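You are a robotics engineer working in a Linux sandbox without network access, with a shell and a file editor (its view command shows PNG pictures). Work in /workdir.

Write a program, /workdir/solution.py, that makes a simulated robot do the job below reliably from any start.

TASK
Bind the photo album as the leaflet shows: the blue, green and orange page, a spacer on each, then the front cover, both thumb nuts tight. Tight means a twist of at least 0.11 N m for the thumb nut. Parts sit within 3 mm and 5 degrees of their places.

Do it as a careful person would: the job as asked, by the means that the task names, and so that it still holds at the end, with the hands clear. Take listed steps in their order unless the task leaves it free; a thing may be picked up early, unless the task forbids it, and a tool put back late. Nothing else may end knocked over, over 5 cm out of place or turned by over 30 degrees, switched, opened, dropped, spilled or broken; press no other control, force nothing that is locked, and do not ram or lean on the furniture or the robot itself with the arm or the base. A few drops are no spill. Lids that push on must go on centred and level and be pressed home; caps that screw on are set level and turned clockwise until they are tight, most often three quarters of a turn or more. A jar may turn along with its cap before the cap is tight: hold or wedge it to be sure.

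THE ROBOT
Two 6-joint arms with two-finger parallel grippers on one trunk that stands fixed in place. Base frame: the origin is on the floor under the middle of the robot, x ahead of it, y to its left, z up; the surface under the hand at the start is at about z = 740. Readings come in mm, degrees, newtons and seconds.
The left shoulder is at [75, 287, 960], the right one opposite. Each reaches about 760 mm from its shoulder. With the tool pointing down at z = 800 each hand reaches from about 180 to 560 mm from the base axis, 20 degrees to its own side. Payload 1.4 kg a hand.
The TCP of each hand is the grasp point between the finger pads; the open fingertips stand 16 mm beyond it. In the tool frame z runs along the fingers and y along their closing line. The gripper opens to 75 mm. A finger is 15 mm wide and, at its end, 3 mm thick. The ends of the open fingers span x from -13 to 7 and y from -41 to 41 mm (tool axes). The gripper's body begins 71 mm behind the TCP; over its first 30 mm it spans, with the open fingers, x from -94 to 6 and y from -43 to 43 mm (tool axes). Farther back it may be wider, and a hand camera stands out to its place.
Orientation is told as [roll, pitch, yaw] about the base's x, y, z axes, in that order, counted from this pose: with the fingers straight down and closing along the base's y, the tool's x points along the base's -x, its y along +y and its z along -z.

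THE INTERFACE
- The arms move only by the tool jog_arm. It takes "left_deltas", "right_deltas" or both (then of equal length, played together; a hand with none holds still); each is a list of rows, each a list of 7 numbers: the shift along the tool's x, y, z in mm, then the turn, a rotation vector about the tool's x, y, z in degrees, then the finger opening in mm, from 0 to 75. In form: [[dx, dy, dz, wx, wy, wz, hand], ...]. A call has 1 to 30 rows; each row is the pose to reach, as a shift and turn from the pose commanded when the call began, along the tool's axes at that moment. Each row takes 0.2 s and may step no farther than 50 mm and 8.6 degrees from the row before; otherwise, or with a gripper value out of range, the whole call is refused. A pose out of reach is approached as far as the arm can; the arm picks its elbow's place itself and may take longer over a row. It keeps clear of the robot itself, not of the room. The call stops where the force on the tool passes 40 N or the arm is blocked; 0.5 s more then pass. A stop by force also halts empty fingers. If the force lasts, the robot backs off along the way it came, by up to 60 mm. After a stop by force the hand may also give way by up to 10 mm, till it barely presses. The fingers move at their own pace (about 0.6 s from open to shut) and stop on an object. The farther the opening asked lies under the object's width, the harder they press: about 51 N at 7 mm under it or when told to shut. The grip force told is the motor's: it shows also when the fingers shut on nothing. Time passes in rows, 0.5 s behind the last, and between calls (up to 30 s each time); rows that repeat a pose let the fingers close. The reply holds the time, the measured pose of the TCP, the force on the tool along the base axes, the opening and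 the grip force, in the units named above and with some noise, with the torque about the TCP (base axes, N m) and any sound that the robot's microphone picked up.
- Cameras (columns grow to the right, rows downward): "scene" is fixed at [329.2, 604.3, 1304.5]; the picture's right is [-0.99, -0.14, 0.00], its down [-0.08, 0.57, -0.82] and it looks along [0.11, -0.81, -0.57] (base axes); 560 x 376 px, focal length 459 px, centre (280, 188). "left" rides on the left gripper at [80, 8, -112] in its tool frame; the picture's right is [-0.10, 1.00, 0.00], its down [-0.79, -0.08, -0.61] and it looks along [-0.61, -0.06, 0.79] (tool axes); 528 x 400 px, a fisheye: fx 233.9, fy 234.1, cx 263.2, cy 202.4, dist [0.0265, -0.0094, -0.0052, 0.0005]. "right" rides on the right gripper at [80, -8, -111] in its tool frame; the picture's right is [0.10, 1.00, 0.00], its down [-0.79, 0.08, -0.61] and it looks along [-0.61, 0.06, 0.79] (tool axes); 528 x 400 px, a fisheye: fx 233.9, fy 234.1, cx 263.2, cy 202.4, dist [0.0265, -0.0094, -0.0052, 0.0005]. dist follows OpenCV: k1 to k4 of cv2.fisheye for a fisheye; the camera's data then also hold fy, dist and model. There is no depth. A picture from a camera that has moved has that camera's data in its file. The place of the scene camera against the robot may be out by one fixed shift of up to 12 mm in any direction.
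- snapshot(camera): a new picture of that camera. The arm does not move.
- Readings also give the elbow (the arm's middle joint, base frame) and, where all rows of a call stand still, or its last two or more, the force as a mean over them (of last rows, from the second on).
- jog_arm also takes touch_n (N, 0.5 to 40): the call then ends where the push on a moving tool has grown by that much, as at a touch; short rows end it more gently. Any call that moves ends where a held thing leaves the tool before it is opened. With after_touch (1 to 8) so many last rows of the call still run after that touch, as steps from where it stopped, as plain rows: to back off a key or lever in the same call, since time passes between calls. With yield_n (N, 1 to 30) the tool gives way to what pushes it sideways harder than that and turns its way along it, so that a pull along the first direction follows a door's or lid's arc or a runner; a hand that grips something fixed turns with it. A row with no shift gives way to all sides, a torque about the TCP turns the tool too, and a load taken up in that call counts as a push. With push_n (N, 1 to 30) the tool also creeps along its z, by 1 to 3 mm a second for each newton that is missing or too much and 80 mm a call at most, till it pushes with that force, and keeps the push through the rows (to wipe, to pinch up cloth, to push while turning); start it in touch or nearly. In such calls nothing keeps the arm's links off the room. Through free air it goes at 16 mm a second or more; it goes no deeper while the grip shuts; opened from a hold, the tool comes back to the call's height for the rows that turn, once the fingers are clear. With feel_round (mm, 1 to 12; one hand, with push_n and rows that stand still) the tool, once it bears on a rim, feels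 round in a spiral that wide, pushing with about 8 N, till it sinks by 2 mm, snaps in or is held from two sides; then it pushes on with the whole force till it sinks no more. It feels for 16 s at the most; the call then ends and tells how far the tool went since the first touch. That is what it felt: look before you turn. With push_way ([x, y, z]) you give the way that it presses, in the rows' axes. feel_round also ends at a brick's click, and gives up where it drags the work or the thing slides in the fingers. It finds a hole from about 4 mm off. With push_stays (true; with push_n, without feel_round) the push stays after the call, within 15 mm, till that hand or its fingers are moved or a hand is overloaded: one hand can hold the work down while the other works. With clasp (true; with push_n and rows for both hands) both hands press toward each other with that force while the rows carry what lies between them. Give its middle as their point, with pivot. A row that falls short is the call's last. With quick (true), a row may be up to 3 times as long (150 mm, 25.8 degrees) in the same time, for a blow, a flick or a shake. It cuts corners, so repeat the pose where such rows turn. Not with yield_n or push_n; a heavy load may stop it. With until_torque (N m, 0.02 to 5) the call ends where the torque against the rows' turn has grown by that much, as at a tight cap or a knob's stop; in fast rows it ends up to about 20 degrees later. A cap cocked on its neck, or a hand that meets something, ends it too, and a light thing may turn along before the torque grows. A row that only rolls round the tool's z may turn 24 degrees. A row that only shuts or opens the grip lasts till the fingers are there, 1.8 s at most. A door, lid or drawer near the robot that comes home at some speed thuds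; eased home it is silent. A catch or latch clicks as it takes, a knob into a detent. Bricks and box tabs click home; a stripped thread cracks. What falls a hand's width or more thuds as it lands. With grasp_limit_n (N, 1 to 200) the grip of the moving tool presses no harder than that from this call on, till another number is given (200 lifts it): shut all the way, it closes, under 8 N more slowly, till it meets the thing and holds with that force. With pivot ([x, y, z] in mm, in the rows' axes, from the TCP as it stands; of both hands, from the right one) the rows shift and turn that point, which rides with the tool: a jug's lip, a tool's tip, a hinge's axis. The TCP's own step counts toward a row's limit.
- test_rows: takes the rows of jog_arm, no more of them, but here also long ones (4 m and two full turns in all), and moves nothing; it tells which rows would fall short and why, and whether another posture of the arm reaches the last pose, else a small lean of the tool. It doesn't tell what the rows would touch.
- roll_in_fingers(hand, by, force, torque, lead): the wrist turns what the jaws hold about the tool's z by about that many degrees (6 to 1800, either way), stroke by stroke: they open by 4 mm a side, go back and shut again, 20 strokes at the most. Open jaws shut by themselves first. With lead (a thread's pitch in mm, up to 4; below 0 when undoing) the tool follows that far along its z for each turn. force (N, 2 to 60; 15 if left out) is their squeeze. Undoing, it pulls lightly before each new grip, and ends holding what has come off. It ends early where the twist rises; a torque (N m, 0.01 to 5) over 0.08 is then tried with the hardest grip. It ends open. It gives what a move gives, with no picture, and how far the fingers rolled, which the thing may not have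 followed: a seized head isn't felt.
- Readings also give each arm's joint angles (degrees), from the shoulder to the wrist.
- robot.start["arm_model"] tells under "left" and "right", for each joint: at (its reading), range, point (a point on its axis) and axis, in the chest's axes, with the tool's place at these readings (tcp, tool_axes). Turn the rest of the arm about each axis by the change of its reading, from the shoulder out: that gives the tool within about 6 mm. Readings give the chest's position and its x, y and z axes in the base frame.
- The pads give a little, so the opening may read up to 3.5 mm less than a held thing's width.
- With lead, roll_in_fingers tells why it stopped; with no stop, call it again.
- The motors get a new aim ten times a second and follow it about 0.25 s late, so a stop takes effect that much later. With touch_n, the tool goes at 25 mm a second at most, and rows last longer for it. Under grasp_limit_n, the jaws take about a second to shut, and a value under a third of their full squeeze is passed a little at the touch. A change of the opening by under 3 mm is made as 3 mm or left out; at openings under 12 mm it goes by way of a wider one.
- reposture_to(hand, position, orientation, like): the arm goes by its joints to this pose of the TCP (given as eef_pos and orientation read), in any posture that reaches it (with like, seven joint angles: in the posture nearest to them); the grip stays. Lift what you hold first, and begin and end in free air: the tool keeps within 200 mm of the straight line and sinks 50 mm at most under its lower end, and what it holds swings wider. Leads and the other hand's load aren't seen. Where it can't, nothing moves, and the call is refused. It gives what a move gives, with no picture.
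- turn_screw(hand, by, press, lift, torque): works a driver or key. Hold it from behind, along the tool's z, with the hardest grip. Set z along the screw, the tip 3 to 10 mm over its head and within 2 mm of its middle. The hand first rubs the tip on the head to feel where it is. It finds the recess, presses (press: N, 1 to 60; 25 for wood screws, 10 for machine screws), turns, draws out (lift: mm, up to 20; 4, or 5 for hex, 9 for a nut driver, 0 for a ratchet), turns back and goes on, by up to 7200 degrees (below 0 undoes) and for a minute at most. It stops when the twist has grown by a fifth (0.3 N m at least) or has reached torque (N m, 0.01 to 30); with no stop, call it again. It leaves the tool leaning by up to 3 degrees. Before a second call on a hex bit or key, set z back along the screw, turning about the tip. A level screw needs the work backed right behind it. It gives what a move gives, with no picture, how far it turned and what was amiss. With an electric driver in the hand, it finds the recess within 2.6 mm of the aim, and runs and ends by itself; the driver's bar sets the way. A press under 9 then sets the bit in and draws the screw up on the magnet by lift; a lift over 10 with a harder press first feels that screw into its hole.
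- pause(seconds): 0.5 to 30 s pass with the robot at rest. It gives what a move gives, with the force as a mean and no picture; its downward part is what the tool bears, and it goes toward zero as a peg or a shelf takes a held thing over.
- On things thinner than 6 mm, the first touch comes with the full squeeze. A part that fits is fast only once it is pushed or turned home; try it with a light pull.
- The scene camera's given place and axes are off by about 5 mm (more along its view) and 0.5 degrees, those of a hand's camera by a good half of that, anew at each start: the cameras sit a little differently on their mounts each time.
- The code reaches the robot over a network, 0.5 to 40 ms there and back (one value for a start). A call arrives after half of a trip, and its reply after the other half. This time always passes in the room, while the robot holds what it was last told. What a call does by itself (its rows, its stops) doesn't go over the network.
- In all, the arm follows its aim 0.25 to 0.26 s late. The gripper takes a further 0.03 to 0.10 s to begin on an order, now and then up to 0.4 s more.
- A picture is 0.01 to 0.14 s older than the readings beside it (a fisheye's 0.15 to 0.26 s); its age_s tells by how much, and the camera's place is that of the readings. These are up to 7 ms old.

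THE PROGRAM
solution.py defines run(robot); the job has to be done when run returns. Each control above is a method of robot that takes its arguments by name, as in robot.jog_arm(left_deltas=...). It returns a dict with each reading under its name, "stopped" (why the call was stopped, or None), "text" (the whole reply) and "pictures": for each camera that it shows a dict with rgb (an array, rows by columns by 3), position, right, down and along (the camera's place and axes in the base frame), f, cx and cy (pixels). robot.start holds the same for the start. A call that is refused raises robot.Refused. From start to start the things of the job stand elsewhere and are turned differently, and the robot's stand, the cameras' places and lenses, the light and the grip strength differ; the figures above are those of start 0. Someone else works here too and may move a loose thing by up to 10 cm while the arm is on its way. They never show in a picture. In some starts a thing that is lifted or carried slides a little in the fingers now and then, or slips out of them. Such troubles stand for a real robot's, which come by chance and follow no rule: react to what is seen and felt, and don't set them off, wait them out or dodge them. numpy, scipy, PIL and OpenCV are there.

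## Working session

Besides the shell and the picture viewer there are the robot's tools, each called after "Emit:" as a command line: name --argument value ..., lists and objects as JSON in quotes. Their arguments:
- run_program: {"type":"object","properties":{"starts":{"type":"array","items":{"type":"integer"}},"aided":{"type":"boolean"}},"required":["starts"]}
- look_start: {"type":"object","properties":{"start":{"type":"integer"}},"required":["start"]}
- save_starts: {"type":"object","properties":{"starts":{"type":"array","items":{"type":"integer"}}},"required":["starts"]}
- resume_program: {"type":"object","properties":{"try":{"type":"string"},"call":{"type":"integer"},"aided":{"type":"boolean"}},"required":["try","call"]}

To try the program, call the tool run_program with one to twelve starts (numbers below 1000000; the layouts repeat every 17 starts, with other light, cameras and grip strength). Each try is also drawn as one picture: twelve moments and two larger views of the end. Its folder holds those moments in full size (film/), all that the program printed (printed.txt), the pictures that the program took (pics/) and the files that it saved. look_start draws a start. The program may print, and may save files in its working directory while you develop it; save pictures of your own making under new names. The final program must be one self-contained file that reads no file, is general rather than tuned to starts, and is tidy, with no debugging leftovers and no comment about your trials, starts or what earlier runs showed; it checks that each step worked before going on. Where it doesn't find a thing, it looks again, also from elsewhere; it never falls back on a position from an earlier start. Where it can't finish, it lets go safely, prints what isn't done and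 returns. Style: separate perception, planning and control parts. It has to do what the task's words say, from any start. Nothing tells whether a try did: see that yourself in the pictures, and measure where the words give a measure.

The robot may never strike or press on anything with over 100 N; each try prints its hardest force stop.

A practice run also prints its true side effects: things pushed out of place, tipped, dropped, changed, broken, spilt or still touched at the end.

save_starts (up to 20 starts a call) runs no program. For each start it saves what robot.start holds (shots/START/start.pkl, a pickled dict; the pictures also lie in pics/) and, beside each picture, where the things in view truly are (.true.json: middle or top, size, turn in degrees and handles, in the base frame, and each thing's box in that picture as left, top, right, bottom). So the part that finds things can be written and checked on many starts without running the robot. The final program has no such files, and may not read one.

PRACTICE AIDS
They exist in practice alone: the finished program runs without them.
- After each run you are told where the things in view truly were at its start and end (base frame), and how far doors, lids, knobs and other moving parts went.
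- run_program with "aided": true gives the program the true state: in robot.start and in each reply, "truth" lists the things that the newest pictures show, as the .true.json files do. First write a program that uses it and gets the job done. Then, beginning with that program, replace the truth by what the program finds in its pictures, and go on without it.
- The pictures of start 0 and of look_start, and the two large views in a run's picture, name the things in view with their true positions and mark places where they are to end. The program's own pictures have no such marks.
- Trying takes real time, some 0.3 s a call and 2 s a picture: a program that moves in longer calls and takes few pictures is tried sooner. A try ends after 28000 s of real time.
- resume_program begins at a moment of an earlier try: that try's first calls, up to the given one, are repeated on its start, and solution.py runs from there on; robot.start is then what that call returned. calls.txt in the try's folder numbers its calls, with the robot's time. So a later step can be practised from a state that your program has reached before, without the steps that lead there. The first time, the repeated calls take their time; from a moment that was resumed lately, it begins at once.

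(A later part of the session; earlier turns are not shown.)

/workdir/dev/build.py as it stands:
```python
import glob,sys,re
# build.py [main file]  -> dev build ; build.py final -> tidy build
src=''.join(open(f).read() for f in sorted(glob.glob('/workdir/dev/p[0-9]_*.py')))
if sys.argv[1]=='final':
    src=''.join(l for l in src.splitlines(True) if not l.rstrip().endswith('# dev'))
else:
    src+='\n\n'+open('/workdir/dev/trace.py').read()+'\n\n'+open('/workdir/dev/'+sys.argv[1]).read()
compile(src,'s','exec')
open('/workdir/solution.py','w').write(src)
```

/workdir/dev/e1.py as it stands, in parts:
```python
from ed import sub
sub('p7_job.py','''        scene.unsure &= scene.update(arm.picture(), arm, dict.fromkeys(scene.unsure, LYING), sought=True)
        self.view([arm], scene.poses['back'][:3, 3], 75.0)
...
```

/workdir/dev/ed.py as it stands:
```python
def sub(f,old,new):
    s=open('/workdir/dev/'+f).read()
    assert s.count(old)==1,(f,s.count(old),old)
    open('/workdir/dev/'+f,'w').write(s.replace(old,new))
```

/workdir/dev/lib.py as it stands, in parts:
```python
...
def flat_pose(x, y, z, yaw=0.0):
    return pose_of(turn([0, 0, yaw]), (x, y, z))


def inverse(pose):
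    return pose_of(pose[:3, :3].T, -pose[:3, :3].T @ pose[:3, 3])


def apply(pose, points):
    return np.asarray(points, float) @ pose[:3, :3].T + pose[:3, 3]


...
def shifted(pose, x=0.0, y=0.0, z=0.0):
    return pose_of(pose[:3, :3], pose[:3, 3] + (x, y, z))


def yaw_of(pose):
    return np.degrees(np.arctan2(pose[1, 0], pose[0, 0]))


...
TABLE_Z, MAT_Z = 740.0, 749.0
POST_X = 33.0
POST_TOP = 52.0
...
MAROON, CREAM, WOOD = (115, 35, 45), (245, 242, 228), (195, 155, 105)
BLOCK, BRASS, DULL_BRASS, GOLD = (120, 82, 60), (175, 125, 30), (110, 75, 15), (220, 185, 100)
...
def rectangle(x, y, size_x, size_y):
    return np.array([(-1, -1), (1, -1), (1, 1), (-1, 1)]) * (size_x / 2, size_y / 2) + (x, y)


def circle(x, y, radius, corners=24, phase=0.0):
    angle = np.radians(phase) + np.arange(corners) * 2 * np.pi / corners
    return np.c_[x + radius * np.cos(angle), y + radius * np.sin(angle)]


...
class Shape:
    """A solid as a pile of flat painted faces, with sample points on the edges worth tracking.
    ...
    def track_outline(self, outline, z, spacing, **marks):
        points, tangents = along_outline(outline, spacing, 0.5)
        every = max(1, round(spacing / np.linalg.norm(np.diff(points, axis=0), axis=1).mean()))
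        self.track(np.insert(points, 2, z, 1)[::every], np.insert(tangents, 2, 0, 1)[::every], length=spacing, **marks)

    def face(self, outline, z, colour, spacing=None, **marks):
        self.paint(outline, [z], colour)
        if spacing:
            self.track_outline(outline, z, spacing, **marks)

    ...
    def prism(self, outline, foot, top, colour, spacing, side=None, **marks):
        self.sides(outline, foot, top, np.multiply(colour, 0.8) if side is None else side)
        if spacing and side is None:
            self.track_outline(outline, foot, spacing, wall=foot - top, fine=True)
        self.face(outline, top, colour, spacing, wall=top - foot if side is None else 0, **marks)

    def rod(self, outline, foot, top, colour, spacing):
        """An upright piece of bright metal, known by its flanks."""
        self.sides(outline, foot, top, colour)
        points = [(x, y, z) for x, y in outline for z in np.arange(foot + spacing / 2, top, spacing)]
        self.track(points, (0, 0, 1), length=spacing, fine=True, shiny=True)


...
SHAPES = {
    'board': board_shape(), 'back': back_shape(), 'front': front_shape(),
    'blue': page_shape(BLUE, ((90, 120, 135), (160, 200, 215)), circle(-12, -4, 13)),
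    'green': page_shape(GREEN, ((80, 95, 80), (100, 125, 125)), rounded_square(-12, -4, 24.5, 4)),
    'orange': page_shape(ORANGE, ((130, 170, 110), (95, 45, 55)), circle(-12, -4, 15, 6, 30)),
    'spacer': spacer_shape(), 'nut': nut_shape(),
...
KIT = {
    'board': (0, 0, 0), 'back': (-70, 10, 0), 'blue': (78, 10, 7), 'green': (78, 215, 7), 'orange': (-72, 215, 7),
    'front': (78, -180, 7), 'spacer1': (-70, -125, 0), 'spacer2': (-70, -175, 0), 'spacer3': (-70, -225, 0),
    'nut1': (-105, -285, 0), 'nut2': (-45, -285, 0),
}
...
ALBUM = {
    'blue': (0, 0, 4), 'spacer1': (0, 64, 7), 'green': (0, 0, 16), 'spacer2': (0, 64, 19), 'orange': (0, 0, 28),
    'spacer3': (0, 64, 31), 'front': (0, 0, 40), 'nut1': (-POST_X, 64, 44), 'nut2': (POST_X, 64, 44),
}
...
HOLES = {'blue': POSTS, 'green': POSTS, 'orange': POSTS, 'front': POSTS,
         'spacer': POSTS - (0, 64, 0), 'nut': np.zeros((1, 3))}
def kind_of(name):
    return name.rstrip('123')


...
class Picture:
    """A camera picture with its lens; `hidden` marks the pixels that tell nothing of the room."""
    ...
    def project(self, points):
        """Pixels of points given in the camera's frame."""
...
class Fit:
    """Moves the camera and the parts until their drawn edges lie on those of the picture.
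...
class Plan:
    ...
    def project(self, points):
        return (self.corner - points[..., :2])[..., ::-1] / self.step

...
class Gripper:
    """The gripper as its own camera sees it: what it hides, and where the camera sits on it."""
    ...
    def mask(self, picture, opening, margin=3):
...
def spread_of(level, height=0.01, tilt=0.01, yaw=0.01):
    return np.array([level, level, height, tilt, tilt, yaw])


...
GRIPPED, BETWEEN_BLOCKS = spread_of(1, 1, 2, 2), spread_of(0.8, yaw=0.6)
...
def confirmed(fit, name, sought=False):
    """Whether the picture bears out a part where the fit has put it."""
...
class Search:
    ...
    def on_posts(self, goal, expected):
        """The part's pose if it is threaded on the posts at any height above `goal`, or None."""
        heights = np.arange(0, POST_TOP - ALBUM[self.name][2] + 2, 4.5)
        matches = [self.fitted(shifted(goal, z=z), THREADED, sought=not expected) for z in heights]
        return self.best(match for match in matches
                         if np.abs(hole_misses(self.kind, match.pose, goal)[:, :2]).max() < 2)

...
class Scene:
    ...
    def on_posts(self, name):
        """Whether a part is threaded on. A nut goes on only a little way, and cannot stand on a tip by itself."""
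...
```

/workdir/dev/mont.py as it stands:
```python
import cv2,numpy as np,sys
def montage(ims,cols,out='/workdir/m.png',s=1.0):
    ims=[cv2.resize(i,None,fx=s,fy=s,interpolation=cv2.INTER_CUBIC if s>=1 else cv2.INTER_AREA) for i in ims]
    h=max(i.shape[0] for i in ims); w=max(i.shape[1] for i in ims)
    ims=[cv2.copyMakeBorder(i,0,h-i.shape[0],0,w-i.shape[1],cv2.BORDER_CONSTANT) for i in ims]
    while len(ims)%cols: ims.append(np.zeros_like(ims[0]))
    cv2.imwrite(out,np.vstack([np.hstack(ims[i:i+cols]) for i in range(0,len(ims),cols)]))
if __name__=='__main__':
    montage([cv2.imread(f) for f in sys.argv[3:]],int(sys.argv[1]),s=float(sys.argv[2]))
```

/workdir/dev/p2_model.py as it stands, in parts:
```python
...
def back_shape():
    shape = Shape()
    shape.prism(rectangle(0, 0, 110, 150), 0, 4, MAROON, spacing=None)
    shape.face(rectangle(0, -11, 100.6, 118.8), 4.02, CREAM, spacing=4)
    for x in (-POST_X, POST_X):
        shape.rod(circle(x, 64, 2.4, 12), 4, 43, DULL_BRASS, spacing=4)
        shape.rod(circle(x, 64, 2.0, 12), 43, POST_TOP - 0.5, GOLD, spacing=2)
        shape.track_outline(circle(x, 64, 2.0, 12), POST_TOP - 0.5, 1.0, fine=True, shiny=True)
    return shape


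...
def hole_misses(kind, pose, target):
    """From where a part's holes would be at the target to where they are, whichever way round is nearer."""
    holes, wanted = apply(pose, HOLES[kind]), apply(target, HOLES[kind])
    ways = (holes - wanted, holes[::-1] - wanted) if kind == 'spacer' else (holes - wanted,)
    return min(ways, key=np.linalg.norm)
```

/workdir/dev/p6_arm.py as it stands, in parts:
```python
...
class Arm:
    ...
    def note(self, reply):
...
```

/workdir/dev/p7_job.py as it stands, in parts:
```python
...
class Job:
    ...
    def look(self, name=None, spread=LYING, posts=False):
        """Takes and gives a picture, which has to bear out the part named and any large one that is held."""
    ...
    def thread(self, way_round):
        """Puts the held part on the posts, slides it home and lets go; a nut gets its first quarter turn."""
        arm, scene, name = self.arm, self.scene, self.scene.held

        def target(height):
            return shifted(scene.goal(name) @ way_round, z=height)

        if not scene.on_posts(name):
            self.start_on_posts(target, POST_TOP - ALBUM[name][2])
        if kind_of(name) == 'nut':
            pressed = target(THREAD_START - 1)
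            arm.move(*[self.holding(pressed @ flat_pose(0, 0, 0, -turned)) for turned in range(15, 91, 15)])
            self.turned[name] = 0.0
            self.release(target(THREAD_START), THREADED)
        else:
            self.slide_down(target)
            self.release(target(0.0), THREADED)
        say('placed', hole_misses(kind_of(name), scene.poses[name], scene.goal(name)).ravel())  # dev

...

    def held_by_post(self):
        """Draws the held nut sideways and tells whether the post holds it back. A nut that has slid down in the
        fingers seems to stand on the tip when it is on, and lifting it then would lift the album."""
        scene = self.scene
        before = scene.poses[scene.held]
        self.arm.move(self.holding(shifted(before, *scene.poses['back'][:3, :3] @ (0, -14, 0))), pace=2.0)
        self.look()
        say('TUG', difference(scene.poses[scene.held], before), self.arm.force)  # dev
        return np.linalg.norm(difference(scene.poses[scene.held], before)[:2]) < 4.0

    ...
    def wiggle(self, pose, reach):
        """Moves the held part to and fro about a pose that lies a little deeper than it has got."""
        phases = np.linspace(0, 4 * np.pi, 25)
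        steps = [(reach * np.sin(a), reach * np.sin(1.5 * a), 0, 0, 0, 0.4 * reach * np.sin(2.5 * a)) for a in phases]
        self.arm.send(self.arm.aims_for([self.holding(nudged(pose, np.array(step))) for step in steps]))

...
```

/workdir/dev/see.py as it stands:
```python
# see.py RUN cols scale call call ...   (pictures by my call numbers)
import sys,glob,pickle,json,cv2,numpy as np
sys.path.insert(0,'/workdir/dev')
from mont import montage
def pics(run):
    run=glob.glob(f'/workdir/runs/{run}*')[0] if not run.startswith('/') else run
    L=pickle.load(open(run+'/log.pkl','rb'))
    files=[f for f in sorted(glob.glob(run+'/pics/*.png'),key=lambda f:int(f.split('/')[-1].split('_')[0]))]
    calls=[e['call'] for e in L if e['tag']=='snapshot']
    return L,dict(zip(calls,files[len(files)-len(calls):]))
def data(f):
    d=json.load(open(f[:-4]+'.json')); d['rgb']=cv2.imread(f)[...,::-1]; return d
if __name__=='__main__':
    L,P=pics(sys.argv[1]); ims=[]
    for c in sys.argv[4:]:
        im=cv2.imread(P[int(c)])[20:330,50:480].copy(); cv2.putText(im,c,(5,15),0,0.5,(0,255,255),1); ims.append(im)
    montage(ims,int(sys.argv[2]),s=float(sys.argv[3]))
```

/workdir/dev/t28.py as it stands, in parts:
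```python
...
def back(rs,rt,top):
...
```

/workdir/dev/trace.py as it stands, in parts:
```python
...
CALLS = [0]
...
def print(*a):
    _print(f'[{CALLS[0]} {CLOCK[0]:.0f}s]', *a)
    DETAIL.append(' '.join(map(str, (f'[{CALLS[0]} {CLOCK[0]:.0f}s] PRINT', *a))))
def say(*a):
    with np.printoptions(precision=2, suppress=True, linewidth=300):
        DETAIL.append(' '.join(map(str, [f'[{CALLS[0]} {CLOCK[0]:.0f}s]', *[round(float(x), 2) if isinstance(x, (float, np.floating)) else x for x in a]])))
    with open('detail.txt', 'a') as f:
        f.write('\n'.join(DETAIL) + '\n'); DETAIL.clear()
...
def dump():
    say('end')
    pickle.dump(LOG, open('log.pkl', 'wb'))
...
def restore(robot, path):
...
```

```bash
cd /workdir/dev; export OMP_NUM_THREADS=1 OPENBLAS_NUM_THREADS=1; cat > t67.py <<'EOF'
from load import *
import glob
D={}
for run in sorted(glob.glob('/workdir/runs/022_*')+glob.glob('/workdir/runs/029_*')+glob.glob('/workdir/runs/031_*')):
    L=pickle.load(open(run+'/log.pkl','rb')); seen=set()
    for e in L:
        if e['tag']!='look': continue
        P=e['poses']; ob=inverse(P['board'])@P['back']
        v=np.r_[ob[:2,3]-(-70,10),yaw_of(ob)]
        if e['held'] and e['held'] not in seen and 'back' in e['stats']:
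            seen.add(e['held']); D.setdefault(e['held'],[]).append(v)
        if not e['held'] and e['call']<5:
            for n in ('back','blue','orange','spacer1','spacer2'):
                o=inverse(P['board'])@P[n]
                if e['stats'][n][1]>0.5: D.setdefault('0'+n,[]).append(np.r_[o[:2,3]-KIT[n][:2],yaw_of(o)])
for k,v in D.items(): print(k,len(v),np.median(v,0),np.std(v,0))
EOF
python t67.py | cut -c7-
```

```text
 0back 26 [-0.47 -0.33 -0.12] [0.38 0.25 0.17]
 0blue 26 [-0.38 -0.37 -0.02] [0.5  0.2  0.09]
 0orange 26 [-0.34  0.07 -0.09] [0.33 0.18 0.09]
 0spacer1 25 [-0.68  0.01 -0.11] [0.3  0.17 0.12]
 0spacer2 26 [-0.66  0.07 -0.04] [0.3  0.2  0.17]
 blue 26 [-0.13 -0.04 -0.  ] [0.17 0.25 0.12]
 spacer1 25 [-0.09 -0.13 -0.22] [0.23 0.39 0.22]
 green 24 [-0.12 -0.34 -0.32] [0.27 0.43 0.22]
 spacer2 24 [-0.17 -0.34 -0.35] [0.26 0.44 0.26]
 orange 24 [-0.05 -0.49 -0.37] [0.3  0.39 0.25]
 spacer3 24 [ 0.05 -0.58 -0.35] [0.32 0.44 0.27]
 front 24 [ 0.11 -0.71 -0.37] [0.31 0.37 0.27]
 nut1 24 [-0.09 -0.73 -0.36] [0.4  0.37 0.25]
 nut2 24 [-0.02 -0.82 -0.39] [0.37 0.34 0.25]
```

```bash
cd /workdir/dev; sed -n '/^class Drawing/,/^class Gripper/p' p3_vision.py
```

```text
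class Drawing:
    """What the camera should see of the parts at the given poses."""
    SCALE = 3

    def __init__(self, picture, camera, poses, ground=TABLE):
        self.first_paint, self.heights, colours, faces = {}, [TABLE_Z], [ground], []
        for name, pose in poses.items():
            shape = SHAPES[kind_of(name)]
            self.first_paint[name] = len(colours)
            pixels = picture.project(apply(inverse(camera) @ pose, np.vstack(shape.faces)))
            pixels = np.round(((pixels + 0.5) * self.SCALE - 0.5) * 16).astype(np.int32)
            outlines = np.split(pixels, np.cumsum([len(f) for f in shape.faces])[:-1])
            faces += [(pose[2, 3] + face[0, 2], len(colours) + paint, outline)
                      for face, paint, outline in zip(shape.faces, shape.paint_of, outlines)]
            colours += shape.colours
            self.heights += [pose[2, 3] + height for height in shape.heights]
        self.ids = np.zeros((picture.height * self.SCALE, picture.width * self.SCALE), np.uint16)
        for _, paint, outline in sorted(faces, key=lambda face: face[:2]):
            cv2.fillPoly(self.ids, [outline], paint, shift=4)
        self.rgb = cv2.resize(np.array(colours, np.uint8).take(self.ids, 0), (picture.width, picture.height),
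                              interpolation=cv2.INTER_AREA).astype(np.float32)

    def area_of(self, name):
        ids = self.ids[1::self.SCALE, 1::self.SCALE]
        return (ids >= self.first_paint[name]) & (ids < self.first_paint[name] + len(SHAPES[kind_of(name)].colours))

    def id_at(self, pixels):
        column, row = np.round((pixels + 0.5) * self.SCALE - 0.5).astype(int).T
        return self.ids[row.clip(0, self.ids.shape[0] - 1), column.clip(0, self.ids.shape[1] - 1)]

    def height_at(self, pixels):
        return np.take(self.heights, self.id_at(pixels))


class Edges:
    """The visible edge samples of the model, each with its likeness to the picture along its normal."""
    FAINTEST = 2.0

    def __init__(self, picture, camera, poses, tracked, reach, blur):
        self.drawing = drawing = Drawing(picture, camera, poses)
        self.rgb = picture.rgb
        for name in tracked:
            if kind_of(name) == 'nut':
                self.rgb = without_glare(self.rgb, distance_to(drawing.area_of(name)) < reach)
        step = 0.5 if blur < 0.5 else blur * 0.6
        half = 7 if blur < 0.5 else 5
        found = [self.visible(picture, camera, poses[name], name, drawing, half * step, blur) for name in tracked]
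        self.names = list(tracked)
        self.owner = np.concatenate([np.full(len(f[0]), k) for k, f in enumerate(found)]).astype(int)
        samples, self.pixels, self.normals, self.share = (np.concatenate(column) for column in zip(*found))
        self.points, self.shiny = samples['point'], samples['shiny']
        count = int(np.ceil(reach / step))
        self.shifts = np.arange(-count, count + 1) * step
        self.likeness = self.belief = np.zeros((len(self.owner), len(self.shifts)))
        self.contrast = np.zeros(len(self.owner))
        if len(self.owner):
            drawn = cv2.GaussianBlur(drawing.rgb, (0, 0), np.hypot(blur, 1.0))
            seen = cv2.GaussianBlur(self.rgb, (0, 0), blur) if blur >= 0.5 else self.rgb
            self.compare(picture, drawn, seen, step, half, count)

    @staticmethod
    def visible(picture, camera, pose, name, drawing, margin, blur):
        """A part's samples that are in plain view, with their pixels, their normals and the share that each
        counts for. A plain side blurs the edge above it, so a sharp look goes by the foot of that side."""
        samples, to_camera = SHAPES[kind_of(name)].samples, inverse(camera) @ pose
        pixels = picture.project(apply(to_camera, samples['point']))
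        tangents = picture.project(apply(to_camera, samples['point'] + 0.1 * samples['tangent'])) - pixels
        normals = tangents[:, ::-1] * (1, -1) / (np.linalg.norm(tangents, axis=1, keepdims=True) + 1e-9)
        paint = samples['paint'] + drawing.first_paint[name]
        outward = np.subtract(*(drawing.id_at(pixels + way * normals) == paint for way in (-0.5, 0.5)), dtype=int)
        keep = (outward != 0) & picture.shows(pixels + margin * normals) & picture.shows(pixels - margin * normals)
        if blur > 1.2:
            keep &= ~samples['fine']
        elif blur < 0.9:
            feet = picture.project(apply(to_camera, samples['point'] - np.outer(samples['wall'], (0, 0, 1))))
            breadth = ((feet - pixels) * normals).sum(1) * outward
            keep &= np.where(samples['wall'] < 0, breadth < -2.0, breadth < 0.7)
        else:
            keep &= samples['wall'] >= 0
        share = np.minimum(1, np.linalg.norm(tangents, axis=1) / 0.1 * samples['length'] / 8)
        return samples[keep], pixels[keep], normals[keep], share[keep]

    def of(self, *names):
        return np.isin(self.owner, [k for k, name in enumerate(self.names) if name in names])

    def profiles(self, image, offsets):
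        line = self.pixels[:, None] + offsets[None, :, None] * self.normals[:, None]
        sideways = (self.normals[:, ::-1] * (1, -1))[:, None]
        return sum(sample(image, line + k * sideways) for k in (-0.8, 0, 0.8)) / 3

    def compare(self, picture, drawn, seen, step, half, count):
        """Likeness goes by the profile's form alone; belief by its colours, with much room for shadows."""
        window = np.cos(np.arange(-half, half + 1) / (half + 1) * np.pi / 2).astype(np.float32)
        window /= window.sum()
        expected = self.profiles(drawn, np.arange(-half, half + 1) * step).transpose(0, 2, 1)
        level = expected @ window
        root = np.sqrt(window)
        left, size, form = np.linalg.svd((expected - level[..., None]) * root, full_matrices=False)
        self.contrast = size[:, 0] / np.sqrt(3)
        strip = self.profiles(seen, np.arange(-half - count, half + count + 1) * step)
        strip = np.lib.stride_tricks.sliding_window_view(strip, 2 * half + 1, axis=1)
        mean = strip @ window
        variance = np.maximum((strip ** 2) @ window - mean ** 2, 0).mean(2)
        amount = np.einsum('nscw,nw->nsc', strip, form[:, 0] * root)
        floor = 2.0 + (np.where(self.shiny, 0.04, 0.15) * self.contrast)[:, None] ** 2
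        self.likeness = np.sqrt((amount ** 2).mean(2) / (variance + floor))
        self.likeness *= picture.shows(self.pixels[:, None] + self.shifts[None, :, None] * self.normals[:, None])
        self.likeness[self.contrast < self.FAINTEST] = 0
        wanted = (left[:, :, 0] * size[:, :1] / (level + 15))[:, None]
        odd = amount / (mean + 15) - wanted
        strength = np.abs(wanted).max(2)
        self.belief = np.exp(-0.5 * (odd.mean(2) / np.minimum(0.3, 0.015 + 2.0 * strength)) ** 2
                             - 0.5 * (odd.std(2) / (0.025 + 0.6 * wanted.std(2))) ** 2)
        self.belief[self.shiny] = np.minimum(1, amount[self.shiny].std(2) / (mean[self.shiny].mean(2) + 15) / 0.04)

    def peaks(self):
        """Per sample, the shifts at which the likeness peaks and their worth (zero elsewhere)."""
        before, here, after = self.likeness[:, :-2], self.likeness[:, 1:-1], self.likeness[:, 2:]
        is_peak = (here > before) & (here >= after) & (here > 0.55) & (before != 0) & (after != 0)
        is_peak &= self.belief[:, 1:-1] > 0.08
        bend = np.where(is_peak, before - 2 * here + after, -1)
        shift = self.shifts[1:-1] + 0.5 * (before - after) / bend * (self.shifts[1] - self.shifts[0])
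        return np.where(is_peak, shift, 0), np.where(is_peak, here, 0) ** 4 * self.belief[:, 1:-1]


class Fit:
    """Moves the camera and the parts until their drawn edges lie on those of the picture.

    `spread` gives, for 'camera' and for each part that may move, the six standard deviations
    (mm, degrees) of its starting pose. A `held` part rides along with the camera. The fit goes through
    `levels`, each of which is how far (pixels) edges are sought and how much the picture is blurred."""
    MEDIUM = ((10, 1.5), (5, 0.8), (2.5, 0), (2.5, 0))
    COARSE = ((26, 3.0), (12, 1.8), (6, 1.0), (3, 0), (2.5, 0))
    WIDE = ((40, 4.0),) + COARSE
    EDGE_NOISE = 1.0

    def __init__(self, picture, camera, poses, spread, levels, tracked=None, held=None):
        self.picture, self.spread, self.held = picture, spread, held
        self.poses = dict(poses, camera=camera)
        self.start = dict(self.poses)
        tracked = list(poses) if tracked is None else tracked
        for reach, blur in levels:
            parts = {name: self.poses[name] for name in poses}
            self.edges = Edges(picture, self.poses['camera'], parts, tracked, reach, blur)
            self.settle(reach, max(0.6, 0.7 * blur))
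        self.camera = self.poses.pop('camera')

    def offsets(self, world):
        pixels = self.picture.project(apply(inverse(self.poses['camera']), world))
        return ((pixels - self.edges.pixels) * self.edges.normals).sum(1)

    def linearise(self):
        """How far each edge sample has moved along its normal, and how that changes with each free pose."""
        world = np.zeros_like(self.edges.points)
        for name in self.edges.names:
            world[self.edges.of(name)] = apply(self.poses[name], self.edges.points[self.edges.of(name)])
        now = self.offsets(world)
        gradient = np.stack([(self.offsets(world + 0.01 * axis) - now) / 0.01 for axis in np.eye(3)], 1)
        blocks = []
        for name in self.spread:
            sense = -1.0 * ~self.edges.of(self.held) if name == 'camera' else self.edges.of(name)
            lever = np.radians(np.cross(world - self.poses[name][:3, 3], gradient))
            blocks.append(np.c_[gradient, lever] * sense[:, None])
        return now, np.hstack(blocks)

    def settle(self, reach, tolerance):
        shift, worth = self.edges.peaks()
        rows = np.arange(len(shift))
        prior = np.concatenate([np.maximum(spread, 1e-4) for spread in self.spread.values()]) ** -2.0
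        for width in np.r_[np.geomspace(max(reach * 0.6, tolerance), tolerance, 6), tolerance]:
            now, jacobian = self.linearise()
            weights = worth / (1 + ((shift - now[:, None]) / width) ** 2) ** 2
            best = weights.argmax(1)
            self.worth = worth[rows, best]
            self.miss = np.where(self.worth > 0, shift[rows, best] - now, 99.0)
            weight = weights[rows, best] * self.edges.share / max(self.EDGE_NOISE, width) ** 2
            away = np.concatenate([difference(self.poses[name], self.start[name]) for name in self.spread])
            information = jacobian.T @ (jacobian * weight[:, None]) + np.diag(prior)
            steps = np.linalg.solve(information, jacobian.T @ (weight * self.miss) - prior * away)
            before = self.poses['camera']
            for name, step in zip(self.spread, steps.reshape(-1, 6)):
                self.poses[name] = nudged(self.poses[name], step)
            if self.held:
                ride = self.poses['camera'] @ inverse(before)
                for poses in (self.poses, self.start):
                    poses[self.held] = ride @ poses[self.held]

    def support(self, *names):
        """How many clear edge samples of these parts are in view, and how well (0 to 1) the picture bears them out."""
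        own = self.edges.of(*names) & (self.edges.contrast >= 8.0)
        agreement = np.sqrt(self.worth[own]) * np.exp(-0.5 * (self.miss[own] / 0.9) ** 2)
        return int(own.sum()), agreement @ self.edges.share[own] / max(1, self.edges.share[own].sum())

    def resemblance(self, name, drawing=None):
        """How well (-1 to 1) the hues seen agree with those drawn on a part, and in their pattern round it."""
        area, shown = self.edges.drawing.area_of(name), self.picture.hidden == 0
        if not (area & shown).any():
            return 0.0, 0.0
        seen, drawn = hues(self.edges.rgb), hues((drawing or self.edges.drawing).rgb)
        around = shown & (distance_to(area) < 2 + 0.2 * np.sqrt(area.sum()))
        on_part = cosine(seen[area & shown].mean(0), drawn[area & shown].mean(0), 0.03)
        pattern = cosine(seen[around] - seen[around].mean(0), drawn[around] - drawn[around].mean(0), 0.01)
        return on_part, pattern


class Plan:
    """A view straight down on a level plane, for seeking parts whose place is not known."""

    def __init__(self, middle, half_size, step):
        self.step, self.z = step, middle[2]
        self.height, self.width = 2 * np.ceil(np.divide(half_size, step)).astype(int) + 1
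        self.corner = np.asarray(middle[:2]) + step * np.array([self.height // 2, self.width // 2])

    def project(self, points):
        return (self.corner - points[..., :2])[..., ::-1] / self.step

    def place(self, row, column):
        x, y = self.corner[0] - row * self.step, self.corner[1] - column * self.step
        return np.stack([x, y, np.full(np.shape(x), self.z)], -1)

    def pixels_in(self, picture, camera):
        return picture.project(apply(inverse(camera), self.place(*np.mgrid[:self.height, :self.width])))

    @staticmethod
    def features(rgb):
        level = brightness(rgb)
        return np.dstack([hues(rgb), 0.15 * (level - cv2.GaussianBlur(level, (0, 0), 4))])

    def candidates(self, picture, camera, template_poses, yaws, radius, ground):
        """The few best (score, x, y, yaw) for a group of parts that is given about the origin."""
        pixels = self.pixels_in(picture, camera)
        known = picture.shows(pixels).astype(np.float32)
        seen = self.features(sample(picture.rgb, pixels)) * known[..., None]
        patch = Plan((0, 0, self.z), radius, self.step)
        scores = []
        for yaw in yaws:
            drawing = Drawing(patch, np.eye(4), {name: flat_pose(0, 0, 0, yaw) @ pose
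                                                 for name, pose in template_poses.items()}, ground)
            mask = cv2.dilate(np.float32(sum(drawing.area_of(name) for name in template_poses)), np.ones((7, 7)))
            scores.append(correlation(seen, known, self.features(drawing.rgb), mask))
        scores, best = np.array(scores), []
        for _ in range(4):
            k, row, column = np.unravel_index(scores.argmax(), scores.shape)
            best.append((scores.max(), *self.place(row, column)[:2], yaws[k]))
            alike = np.abs(wrap(np.asarray(yaws) - yaws[k])) < 25
            scores[alike, max(0, row - 5):row + 6, max(0, column - 5):column + 6] = -1
        return best


def correlation(image, known, template, mask):
    """The normalised correlation of a masked template with the known pixels of an image, at each pixel."""
    def sums(values, kernel):
        return cv2.filter2D(values, -1, kernel, borderType=cv2.BORDER_CONSTANT)

    area = np.maximum(sums(known, mask), 1)
    overlap = image_spread = template_spread = 0
    for seen, wanted in zip(cv2.split(image), cv2.split(template)):
        seen_sum, wanted_sum = sums(seen, mask), sums(known, wanted * mask)
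        overlap = overlap + sums(seen, wanted * mask) - seen_sum * wanted_sum / area
        image_spread = image_spread + sums(seen ** 2, mask) - seen_sum ** 2 / area
        template_spread = template_spread + sums(known, wanted ** 2 * mask) - wanted_sum ** 2 / area
    template_spread = np.abs(template_spread) + 1e-4 * mask.sum()
    return overlap * np.sqrt(area / mask.sum() / template_spread / (np.abs(image_spread) + 0.2 * template_spread))


class Gripper:
```

```bash
cd /workdir/dev; export OMP_NUM_THREADS=1 OPENBLAS_NUM_THREADS=1; cat > t68.py <<'EOF'
import glob,pickle,numpy as np
for run in sorted(glob.glob('/workdir/runs/*')):
    try: L=pickle.load(open(run+'/log.pkl','rb'))
    except: continue
    T=[(e['call'],e['reply']['truth']) for e in L if isinstance(e,dict) and 'reply' in e and e['reply'].get('truth')]
    if len(T)>100:
        out=[]
        for c,t in T[::len(T)//6]:
            out+= [(c,x['centre'][:2],x['yaw']) for x in t if 'back' in x['name']]
        print(run[-12:],out)
EOF
python t68.py | cut -c1-330 | tail -12
```

```text
Traceback (most recent call last):
  File "/workdir/dev/t68.py", line 5, in <module>
    T=[(e['call'],e['reply']['truth']) for e in L if isinstance(e,dict) and 'reply' in e and e['reply'].get('truth')]
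        ~^^^^^^^^
KeyError: 'call'
```

```bash
cd /workdir/dev; export OMP_NUM_THREADS=1 OPENBLAS_NUM_THREADS=1; sed -i "s/e\['call'\]/e.get('call')/" t68.py; python t68.py | cut -c1-330 | tail -12
```

```text
019_start177 [(1, [414.0, 130.0], -90.0), (87, [414.0, 130.0], -90.0), (176, [415.0, 130.0], -90.0), (259, [414.0, 130.0], -90.0), (337, [413.0, 131.0], -90.0), (404, [415.0, 131.0], -90.0), (463, [414.0, 130.0], -91.0)]
021_start204 [(1, [414.0, -70.0], -90.0), (79, [414.0, -70.0], -91.0), (156, [414.0, -70.0], -91.0), (233, [414.0, -70.0], -91.0), (286, [414.0, -70.0], -91.0), (348, [414.0, -70.0], -91.0), (397, [414.0, -70.0], -91.0)]
021_start205 [(1, [364.0, 30.0], -90.0), (79, [364.0, 30.0], -90.0), (161, [364.0, 30.0], -90.0), (242, [364.0, 30.0], -90.0), (295, [364.0, 30.0], -91.0), (368, [364.0, 30.0], -91.0), (443, [364.0, 29.0], -90.0)]
021_start206 [(1, [314.0, -20.0], -90.0), (71, [314.0, -20.0], -90.0), (143, [314.0, -20.0], -90.0), (220, [315.0, -21.0], -90.0), (278, [314.0, -20.0], -91.0), (333, [315.0, -20.0], -90.0), (380, [314.0, -20.0], -91.0)]
021_start207 [(1, [414.0, 80.0], -90.0), (85, [414.0, 80.0], -90.0), (172, [415.0, 81.0], -90.0), (260, [415.0, 81.0], -90.0), (335, [414.0, 80.0], -91.0), (409, [414.0, 81.0], -90.0), (466, [414.0, 80.0], -91.0)]
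021_start210 [(1, [314.0, 80.0], -90.0), (78, [314.0, 79.0], -90.0), (161, [314.0, 79.0], -90.0), (244, [314.0, 80.0], -90.0), (300, [314.0, 80.0], -91.0), (373, [314.0, 80.0], -91.0), (425, [314.0, 80.0], -91.0)]
021_start211 [(1, [414.0, 130.0], -90.0), (81, [414.0, 131.0], -90.0), (167, [414.0, 131.0], -90.0), (253, [414.0, 131.0], -90.0), (331, [414.0, 130.0], -91.0), (397, [414.0, 131.0], -90.0), (455, [414.0, 130.0], -91.0)]
021_start212 [(1, [364.0, 80.0], -90.0), (91, [364.0, 80.0], -90.0), (173, [364.0, 80.0], -90.0), (256, [364.0, 80.0], -90.0), (323, [363.0, 80.0], -90.0), (397, [365.0, 81.0], -90.0), (455, [364.0, 80.0], -91.0)]
021_start216 [(1, [414.0, -20.0], -90.0), (49, [414.0, -20.0], -90.0), (98, [414.0, -21.0], -90.0), (147, [414.0, -20.0], -90.0), (199, [414.0, -20.0], -90.0), (243, [414.0, -20.0], -90.0)]
021_start218 [(1, [314.0, 30.0], -90.0), (92, [314.0, 30.0], -90.0), (181, [314.0, 30.0], -90.0), (269, [314.0, 29.0], -90.0), (337, [314.0, 30.0], -91.0), (406, [315.0, 31.0], -90.0), (463, [314.0, 30.0], -91.0)]
021_start220 [(1, [314.0, 30.0], -90.0), (197, [314.0, 30.0], -90.0), (357, [315.0, 29.0], -90.0), (482, [315.0, 29.0], -90.0), (607, [315.0, 29.0], -90.0), (730, [315.0, 28.0], -90.0), (853, [315.0, 29.0], -89.0)]
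024_start405 [(1, [314.0, 30.0], -90.0), (78, [315.0, 30.0], -90.0), (157, [314.0, 29.0], -90.0), (235, [315.0, 30.0], -90.0), (296, [314.0, 30.0], -90.0), (355, [315.0, 30.0], -90.0), (404, [314.0, 30.0], -91.0)]
```

```bash
cd /workdir/dev; export OMP_NUM_THREADS=1 OPENBLAS_NUM_THREADS=1; cat > t69.py <<'EOF'
from load import *
from see import pics,data
import glob,lib
cases=[]
for run in sorted(glob.glob('/workdir/runs/022_*')+glob.glob('/workdir/runs/029_*')+glob.glob('/workdir/runs/031_*')):
    L,P=pics(run); seen=set()
    for e in L:
        if e['tag']=='look' and e['held'] and e['held'] not in seen and 'back' in e['stats']:
            seen.add(e['held']); cases.append((run,P[e['call']],e))
pickle.dump(cases,open('tips.pkl','wb'))
ims=[]
for run,f,e in cases:
    if e['held'] in ('front','nut1','spacer3','nut2') and run[-3:] in ('300','304','413','417','423','310'):
        pic=Picture(data(f)); P=e['poses']
        nominal=P['board']@flat_pose(-70,10,0,0)
        for x in (-33,33):
            c=pic.project(apply(inverse(e['camera'])@nominal,np.array([x,64,49.])))
            s=9; r=11
            M=np.array([[s,0,-s*(c[0]-r)],[0,s,-s*(c[1]-r)]])
            im=cv2.warpAffine(pic.rgb[...,::-1].astype(np.uint8),M,(2*r*s,2*r*s),flags=cv2.INTER_CUBIC)
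            for z in (44,52):
                u=pic.project(apply(inverse(e['camera'])@nominal,np.insert(circle(x,64,2.0,12),2,z,1)))
                for p in u@M[:,:2].T+M[:,2]: cv2.circle(im,tuple(np.round(p).astype(int)),1,(255,255,0),-1)
            cv2.putText(im,run[-3:]+e['held'][0]+e['held'][-1],(2,14),0,0.45,(255,255,255),1)
            ims.append(im)
montage(ims,8,s=1)
EOF
python t69.py | cut -c7-
```

```text
(no output)
```

View /workdir/m.png

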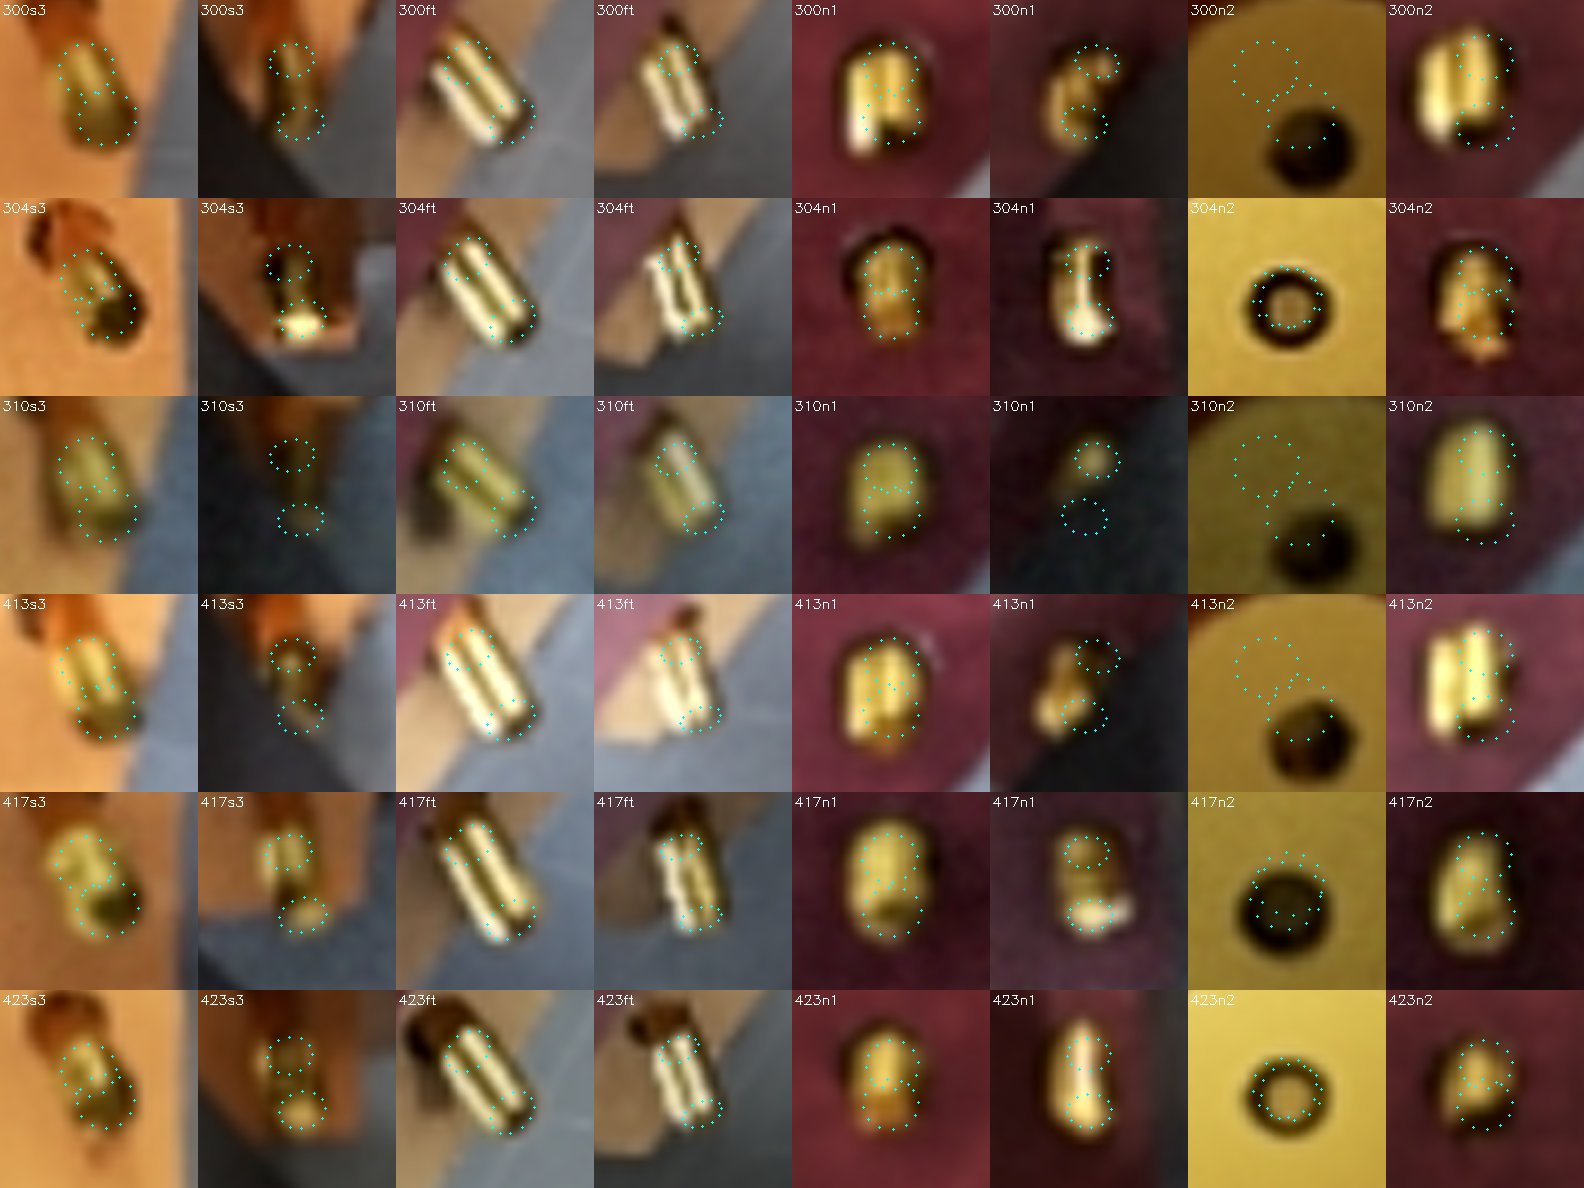

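```bash
cd /workdir/dev; export OMP_NUM_THREADS=1 OPENBLAS_NUM_THREADS=1; cat > t70.py <<'EOF'
from load import *
from see import pics,data
cases=pickle.load(open('tips.pkl','rb'))
R={}
logs={}
for run,f,e in cases:
    name=e['held']
    if name not in ('nut1','nut2','front','spacer3'): continue
    if run not in logs: logs={run:pickle.load(open(run+'/log.pkl','rb'))}
    L=logs[run]; kind=kind_of(name)
    # where the part was when it went in
    got=None
    for q in L:
        if q['tag']=='look' and q['held']==name and q['call']>e['call']:
            holes=apply(q['poses'][name],HOLES[kind]); z=holes[:,2].max()-MAT_Z
            if z<POST_TOP-1.5 and z>POST_TOP-9: got=holes; break
    if got is None: continue
    pic=Picture(data(f)); Gripper(e['mount']).mask(pic,e['opening'])
    P=dict(e['poses']); nominal=P['board']@flat_pose(-70,10,0,0)
    def miss(back):
        want=apply(back@flat_pose(*ALBUM[name]),HOLES[kind])
        return (got.mean(0)-want.mean(0))[:2]
    R.setdefault((kind,'old'),[]).append(miss(P['back'])); R.setdefault((kind,'nominal'),[]).append(miss(nominal))
    if kind=='nut': R.setdefault((kind,'front'),[]).append(miss(P['front']))
    for s in (0.3,0.5,0.8,2):
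        fit=Fit(pic,e['camera'],{**P,'back':nominal},{'back':spread_of(s,yaw=0.75*s)},Fit.MEDIUM[1:],['back'])
        R.setdefault((kind,s),[]).append(miss(fit.poses['back']))
for k,v in R.items():
    v=np.array(v); print(k,len(v),'mean',v.mean(0),'std',v.std(0),'rms',np.sqrt((v**2).sum(1).mean()).round(2))
EOF
python t70.py | cut -c7-
```

```text
 ('spacer', 'old') 24 mean [ 0.22 -0.1 ] std [0.31 0.32] rms 0.51
 ('spacer', 'nominal') 24 mean [ 0.6 -0.6] std [0.39 0.58] rms 1.1
 ('spacer', 0.3) 24 mean [ 0.57 -0.58] std [0.38 0.58] rms 1.07
 ('spacer', 0.5) 24 mean [ 0.53 -0.55] std [0.37 0.57] rms 1.02
 ('spacer', 0.8) 24 mean [ 0.41 -0.47] std [0.34 0.55] rms 0.9
 ('spacer', 2) 24 mean [-0.03 -0.41] std [0.38 0.47] rms 0.73
 ('front', 'old') 24 mean [0.3 0.3] std [0.52 0.46] rms 0.81
 ('front', 'nominal') 24 mean [ 0.79 -0.42] std [0.58 0.58] rms 1.21
 ('front', 0.3) 24 mean [ 0.77 -0.41] std [0.58 0.57] rms 1.19
 ('front', 0.5) 24 mean [ 0.72 -0.38] std [0.59 0.56] rms 1.15
 ('front', 0.8) 24 mean [ 0.58 -0.32] std [0.6  0.56] rms 1.06
 ('front', 2) 24 mean [-0.08  0.06] std [0.57 0.52] rms 0.78
 ('nut', 'old') 47 mean [0.34 0.67] std [0.43 0.43] rms 0.97
 ('nut', 'nominal') 47 mean [ 0.8  -0.12] std [0.43 0.5 ] rms 1.05
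 ('nut', 'front') 47 mean [-0.17  0.45] std [0.55 0.51] rms 0.89
 ('nut', 0.3) 47 mean [ 0.79 -0.11] std [0.44 0.5 ] rms 1.04
 ('nut', 0.5) 47 mean [ 0.75 -0.07] std [0.45 0.51] rms 1.02
 ('nut', 0.8) 47 mean [0.62 0.08] std [0.48 0.49] rms 0.93
 ('nut', 2) 47 mean [0.3 0.5] std [0.53 0.47] rms 0.92
```

```bash
cd /workdir/dev; export OMP_NUM_THREADS=1 OPENBLAS_NUM_THREADS=1; cat > t71.py <<'EOF'
from load import *
from see import pics,data
import glob,lib,sys
def variant(dull,tip):
    shape = Shape()
    shape.prism(rectangle(0, 0, 110, 150), 0, 4, MAROON, spacing=None)
    shape.face(rectangle(0, -11, 100.6, 118.8), 4.02, CREAM, spacing=4)
    for x in (-POST_X, POST_X):
        shape.rod(circle(x+dull[0], 64+dull[1], 2.4, 12), 4, 43, DULL_BRASS, spacing=4)
        shape.rod(circle(x+tip[0], 64+tip[1], 2.0, 12), 43, POST_TOP - 0.5, GOLD, spacing=2)
        shape.track_outline(circle(x+tip[0], 64+tip[1], 2.0, 12), POST_TOP - 0.5, 1.0, fine=True, shiny=True)
    return shape
V=eval(sys.argv[1]); S={k:variant(*k) for k in V}
R={}
for run in sorted(glob.glob('/workdir/runs/022_*')+glob.glob('/workdir/runs/029_*')+glob.glob('/workdir/runs/031_*')):
    L,P=pics(run); back={k:None for k in V}; done=set()
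    for e in L:
        if e['tag']!='look': continue
        if 'back' in e['stats'] and e['call']>22:
            pic=Picture(data(P[e['call']])); Gripper(e['mount']).mask(pic,e['opening'])
            for k in V:
                lib.SHAPES['back']=S[k]
                start=e['before']['back'] if back[k] is None else back[k]
                fit=Fit(pic,e['camera'],{**e['poses'],'back':start},{'back':BETWEEN_BLOCKS},Fit.MEDIUM[1:],['back'])
                back[k]=fit.poses['back'] if confirmed(fit,'back') else start
        name=e['held']
        if name and name not in done and back[V[0]] is not None:
            kind=kind_of(name); holes=apply(e['poses'][name],HOLES[kind]); z=holes[:,2].max()-MAT_Z
            want=apply(e['poses']['back']@flat_pose(*ALBUM[name]),HOLES[kind])
            if POST_TOP-9<z<POST_TOP-1.5 and np.linalg.norm((holes-want).mean(0)[:2])<3:
                done.add(name)
                for k in V:
                    want=apply(back[k]@flat_pose(*ALBUM[name]),HOLES[kind])
                    R.setdefault((kind if kind in('nut','spacer') else 'page',k),[]).append((holes-want).mean(0)[:2])
for k,v in sorted(R.items()):
    v=np.array(v); print(k,len(v),'mean',v.mean(0),'std',v.std(0),'rms',np.sqrt((v**2).sum(1).mean()).round(2))
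EOF
(python t71.py "[((0,0),(0,0)),((0,0),(0,-0.5))]" > o1.txt &  python t71.py "[((0,-0.5),(0,-0.5)),((0,0),(-0.3,-0.7))]" > o2.txt; wait); cat o1.txt o2.txt | cut -c7- | sort
```

```text
 ('nut', ((0, -0.5), (0, -0.5))) 47 mean [0.53 0.19] std [0.48 0.47] rms 0.88
 ('nut', ((0, 0), (-0.3, -0.7))) 47 mean [0.41 0.13] std [0.48 0.5 ] rms 0.82
 ('nut', ((0, 0), (0, -0.5))) 47 mean [0.6  0.22] std [0.42 0.45] rms 0.88
 ('nut', ((0, 0), (0, 0))) 47 mean [0.39 0.63] std [0.5  0.47] rms 1.01
 ('page', ((0, -0.5), (0, -0.5))) 98 mean [ 0.39 -0.06] std [0.51 0.48] rms 0.8
 ('page', ((0, 0), (-0.3, -0.7))) 98 mean [0.26 0.02] std [0.52 0.49] rms 0.76
 ('page', ((0, 0), (0, -0.5))) 98 mean [0.32 0.07] std [0.53 0.49] rms 0.79
 ('page', ((0, 0), (0, 0))) 98 mean [0.21 0.27] std [0.49 0.5 ] rms 0.78
 ('spacer', ((0, -0.5), (0, -0.5))) 73 mean [ 0.45 -0.45] std [0.41 0.5 ] rms 0.91
 ('spacer', ((0, 0), (-0.3, -0.7))) 73 mean [ 0.21 -0.22] std [0.44 0.55] rms 0.77
 ('spacer', ((0, 0), (0, -0.5))) 73 mean [ 0.26 -0.2 ] std [0.42 0.54] rms 0.76
 ('spacer', ((0, 0), (0, 0))) 73 mean [ 0.2  -0.08] std [0.39 0.51] rms 0.68
```

```bash
cd /workdir/dev; export OMP_NUM_THREADS=1 OPENBLAS_NUM_THREADS=1; cat > e2.py <<'EOF'
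from ed import sub
sub('p2_model.py','''        shape.rod(circle(x, 64, 2.0, 12), 43, POST_TOP - 0.5, GOLD, spacing=2)
        shape.track_outline(circle(x, 64, 2.0, 12), POST_TOP - 0.5, 1.0, fine=True, shiny=True)
''','''        gleam = circle(x - 0.3, 63.3, 2.0, 12)  # what shows of a tip is its lit side
        shape.rod(gleam, 43, POST_TOP - 0.5, GOLD, spacing=2)
        shape.track_outline(gleam, POST_TOP - 0.5, 1.0, fine=True, shiny=True)
''')
sub('p7_job.py','''            if not scene.on_posts(name):
                self.wiggle(target(tips - 4), reach)
                self.look()
                say('in after wiggle', hole_misses(kind_of(name), scene.poses[name], target(tips)).ravel())  # dev
            if scene.on_posts(name):
''','''            self.feel_for_posts(target(tips - 4), reach)
            if scene.on_posts(name):
''')
sub('p7_job.py','''    def held_by_post(self):
''','''    def feel_for_posts(self, pose, reach):
        """Wiggles a part that stands on the tips. Pressing makes the arm stray, which a second go allows for."""
        scene, name, stray = self.scene, self.scene.held, np.zeros(2)
        for _ in range(2):
            if not scene.on_posts(name):
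                self.wiggle(shifted(pose, *-stray), reach)
                self.look()
                stray = hole_misses(kind_of(name), scene.poses[name], pose).mean(0)[:2].clip(-3, 3)
                say('in after wiggle', hole_misses(kind_of(name), scene.poses[name], shifted(pose, z=4)).ravel())  # dev

    def held_by_post(self):
''')
EOF
python e2.py
cat >> trace.py <<'EOF'
def resume(robot, run, state, call):
    job, steps = restore(robot, f'/workdir/runs/{run}/state{state}.pkl'); CALLS[0] = call
    L = [e for e in pickle.load(open(f'/workdir/runs/{run}/log.pkl', 'rb')) if e['call'] <= call]
    for a in job.arms:
        a.note(robot.start); last = [e for e in L if e['tag'] == 'jog' and e['side'] == a.side][-1]
        a.aim = last['aim']; a.grip = a.opening
        if last['call'] > state: a.parked = False; job.arm = a
    return job, steps
EOF
cat > x12.py <<'EOF'
def run(robot):
    try:
        job,steps=resume(robot,'029_start422',51,57)
        job.scene.unsure.add('spacer1')
        job.run(steps[:1])
    except Exception:
        say(traceback.format_exc()); raise
    finally:
        dump()
EOF
python build.py x12.py; sed -n 50,62p ../runs/029_start422/calls.txt | cut -c1-100
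```

```text
50 90.2 s jog_arm
51 90.2 s snapshot
52 94.5 s jog_arm
53 100.9 s jog_arm
54 100.9 s snapshot
55 102.8 s jog_arm
56 103.7 s jog_arm
57 106.0 s jog_arm
58 108.0 s jog_arm
59 108.0 s snapshot
60 121.5 s jog_arm
61 128.1 s jog_arm
62 129.9 s jog_arm
```

Emit:
resume_program --try "029_start422" --call 57

```text
start 422: the program ran to its end; ended at 190 s after 35 calls; force stops 0; side effects: none; picture: runs/032_start422/film.png
truly, at the start (base frame, mm): album page middle [462.0, 30.0, 762.0], turned -90.0 degrees; album spacer middle [314.0, -105.0, 753.0], turned -90.0 degrees; album page middle [462.0, 235.0, 762.0], turned -90.0 degrees; album spacer middle [314.0, -155.0, 753.0], turned -90.0 degrees; album page middle [312.0, 235.0, 762.0], turned -90.0 degrees; album spacer middle [314.0, -205.0, 753.0], turned -90.0 degrees; front cover middle [473.0, -173.0, 763.0], turned 65.0 degrees; thumb nut middle [279.0, -265.0, 755.0], turned -90.0 degrees; thumb nut middle [339.0, -265.0, 755.0], turned -90.0 degrees; back cover middle [314.0, 30.0, 775.0], turned -90.0 degrees; photo album project board middle [384.0, 20.0, 748.0], turned -90.0 degrees; photo album leaflet middle [671.0, 47.0, 873.0], turned -90.0 degrees
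truly, at the end (base frame, mm): album page middle [314.0, 31.0, 759.0], turned -90.0 degrees; album spacer middle [314.0, 95.0, 760.0], turned -90.0 degrees; album page middle [462.0, 235.0, 762.0], turned -90.0 degrees; album spacer middle [314.0, -155.0, 753.0], turned -90.0 degrees; album page middle [312.0, 235.0, 762.0], turned -90.0 degrees; album spacer middle [314.0, -205.0, 753.0], turned -90.0 degrees; front cover middle [473.0, -173.0, 763.0], turned 65.0 degrees; thumb nut middle [279.0, -265.0, 755.0], turned -90.0 degrees; thumb nut middle [339.0, -265.0, 755.0], turned -90.0 degrees; yellow rainbow t-shirt middle [494.0, -499.0, 773.0], its own corners (two of the hem, then the upper outer ends) [[428.0, -502.0, 741.0], [484.0, -504.0, 741.0], [522.0, -597.0, 741.0], [437.0, -421.0, 746.0]], the middle of its top edge [577.0, -505.0, 742.0], 20% lying open; back cover middle [314.0, 31.0, 775.0], turned -90.0 degrees; photo album project board middle [384.0, 20.0, 748.0], turned -90.0 degrees
[65 134s] Trying to put on spacer1: the right hand has come down on something
[92 190s] The album is bound.
```

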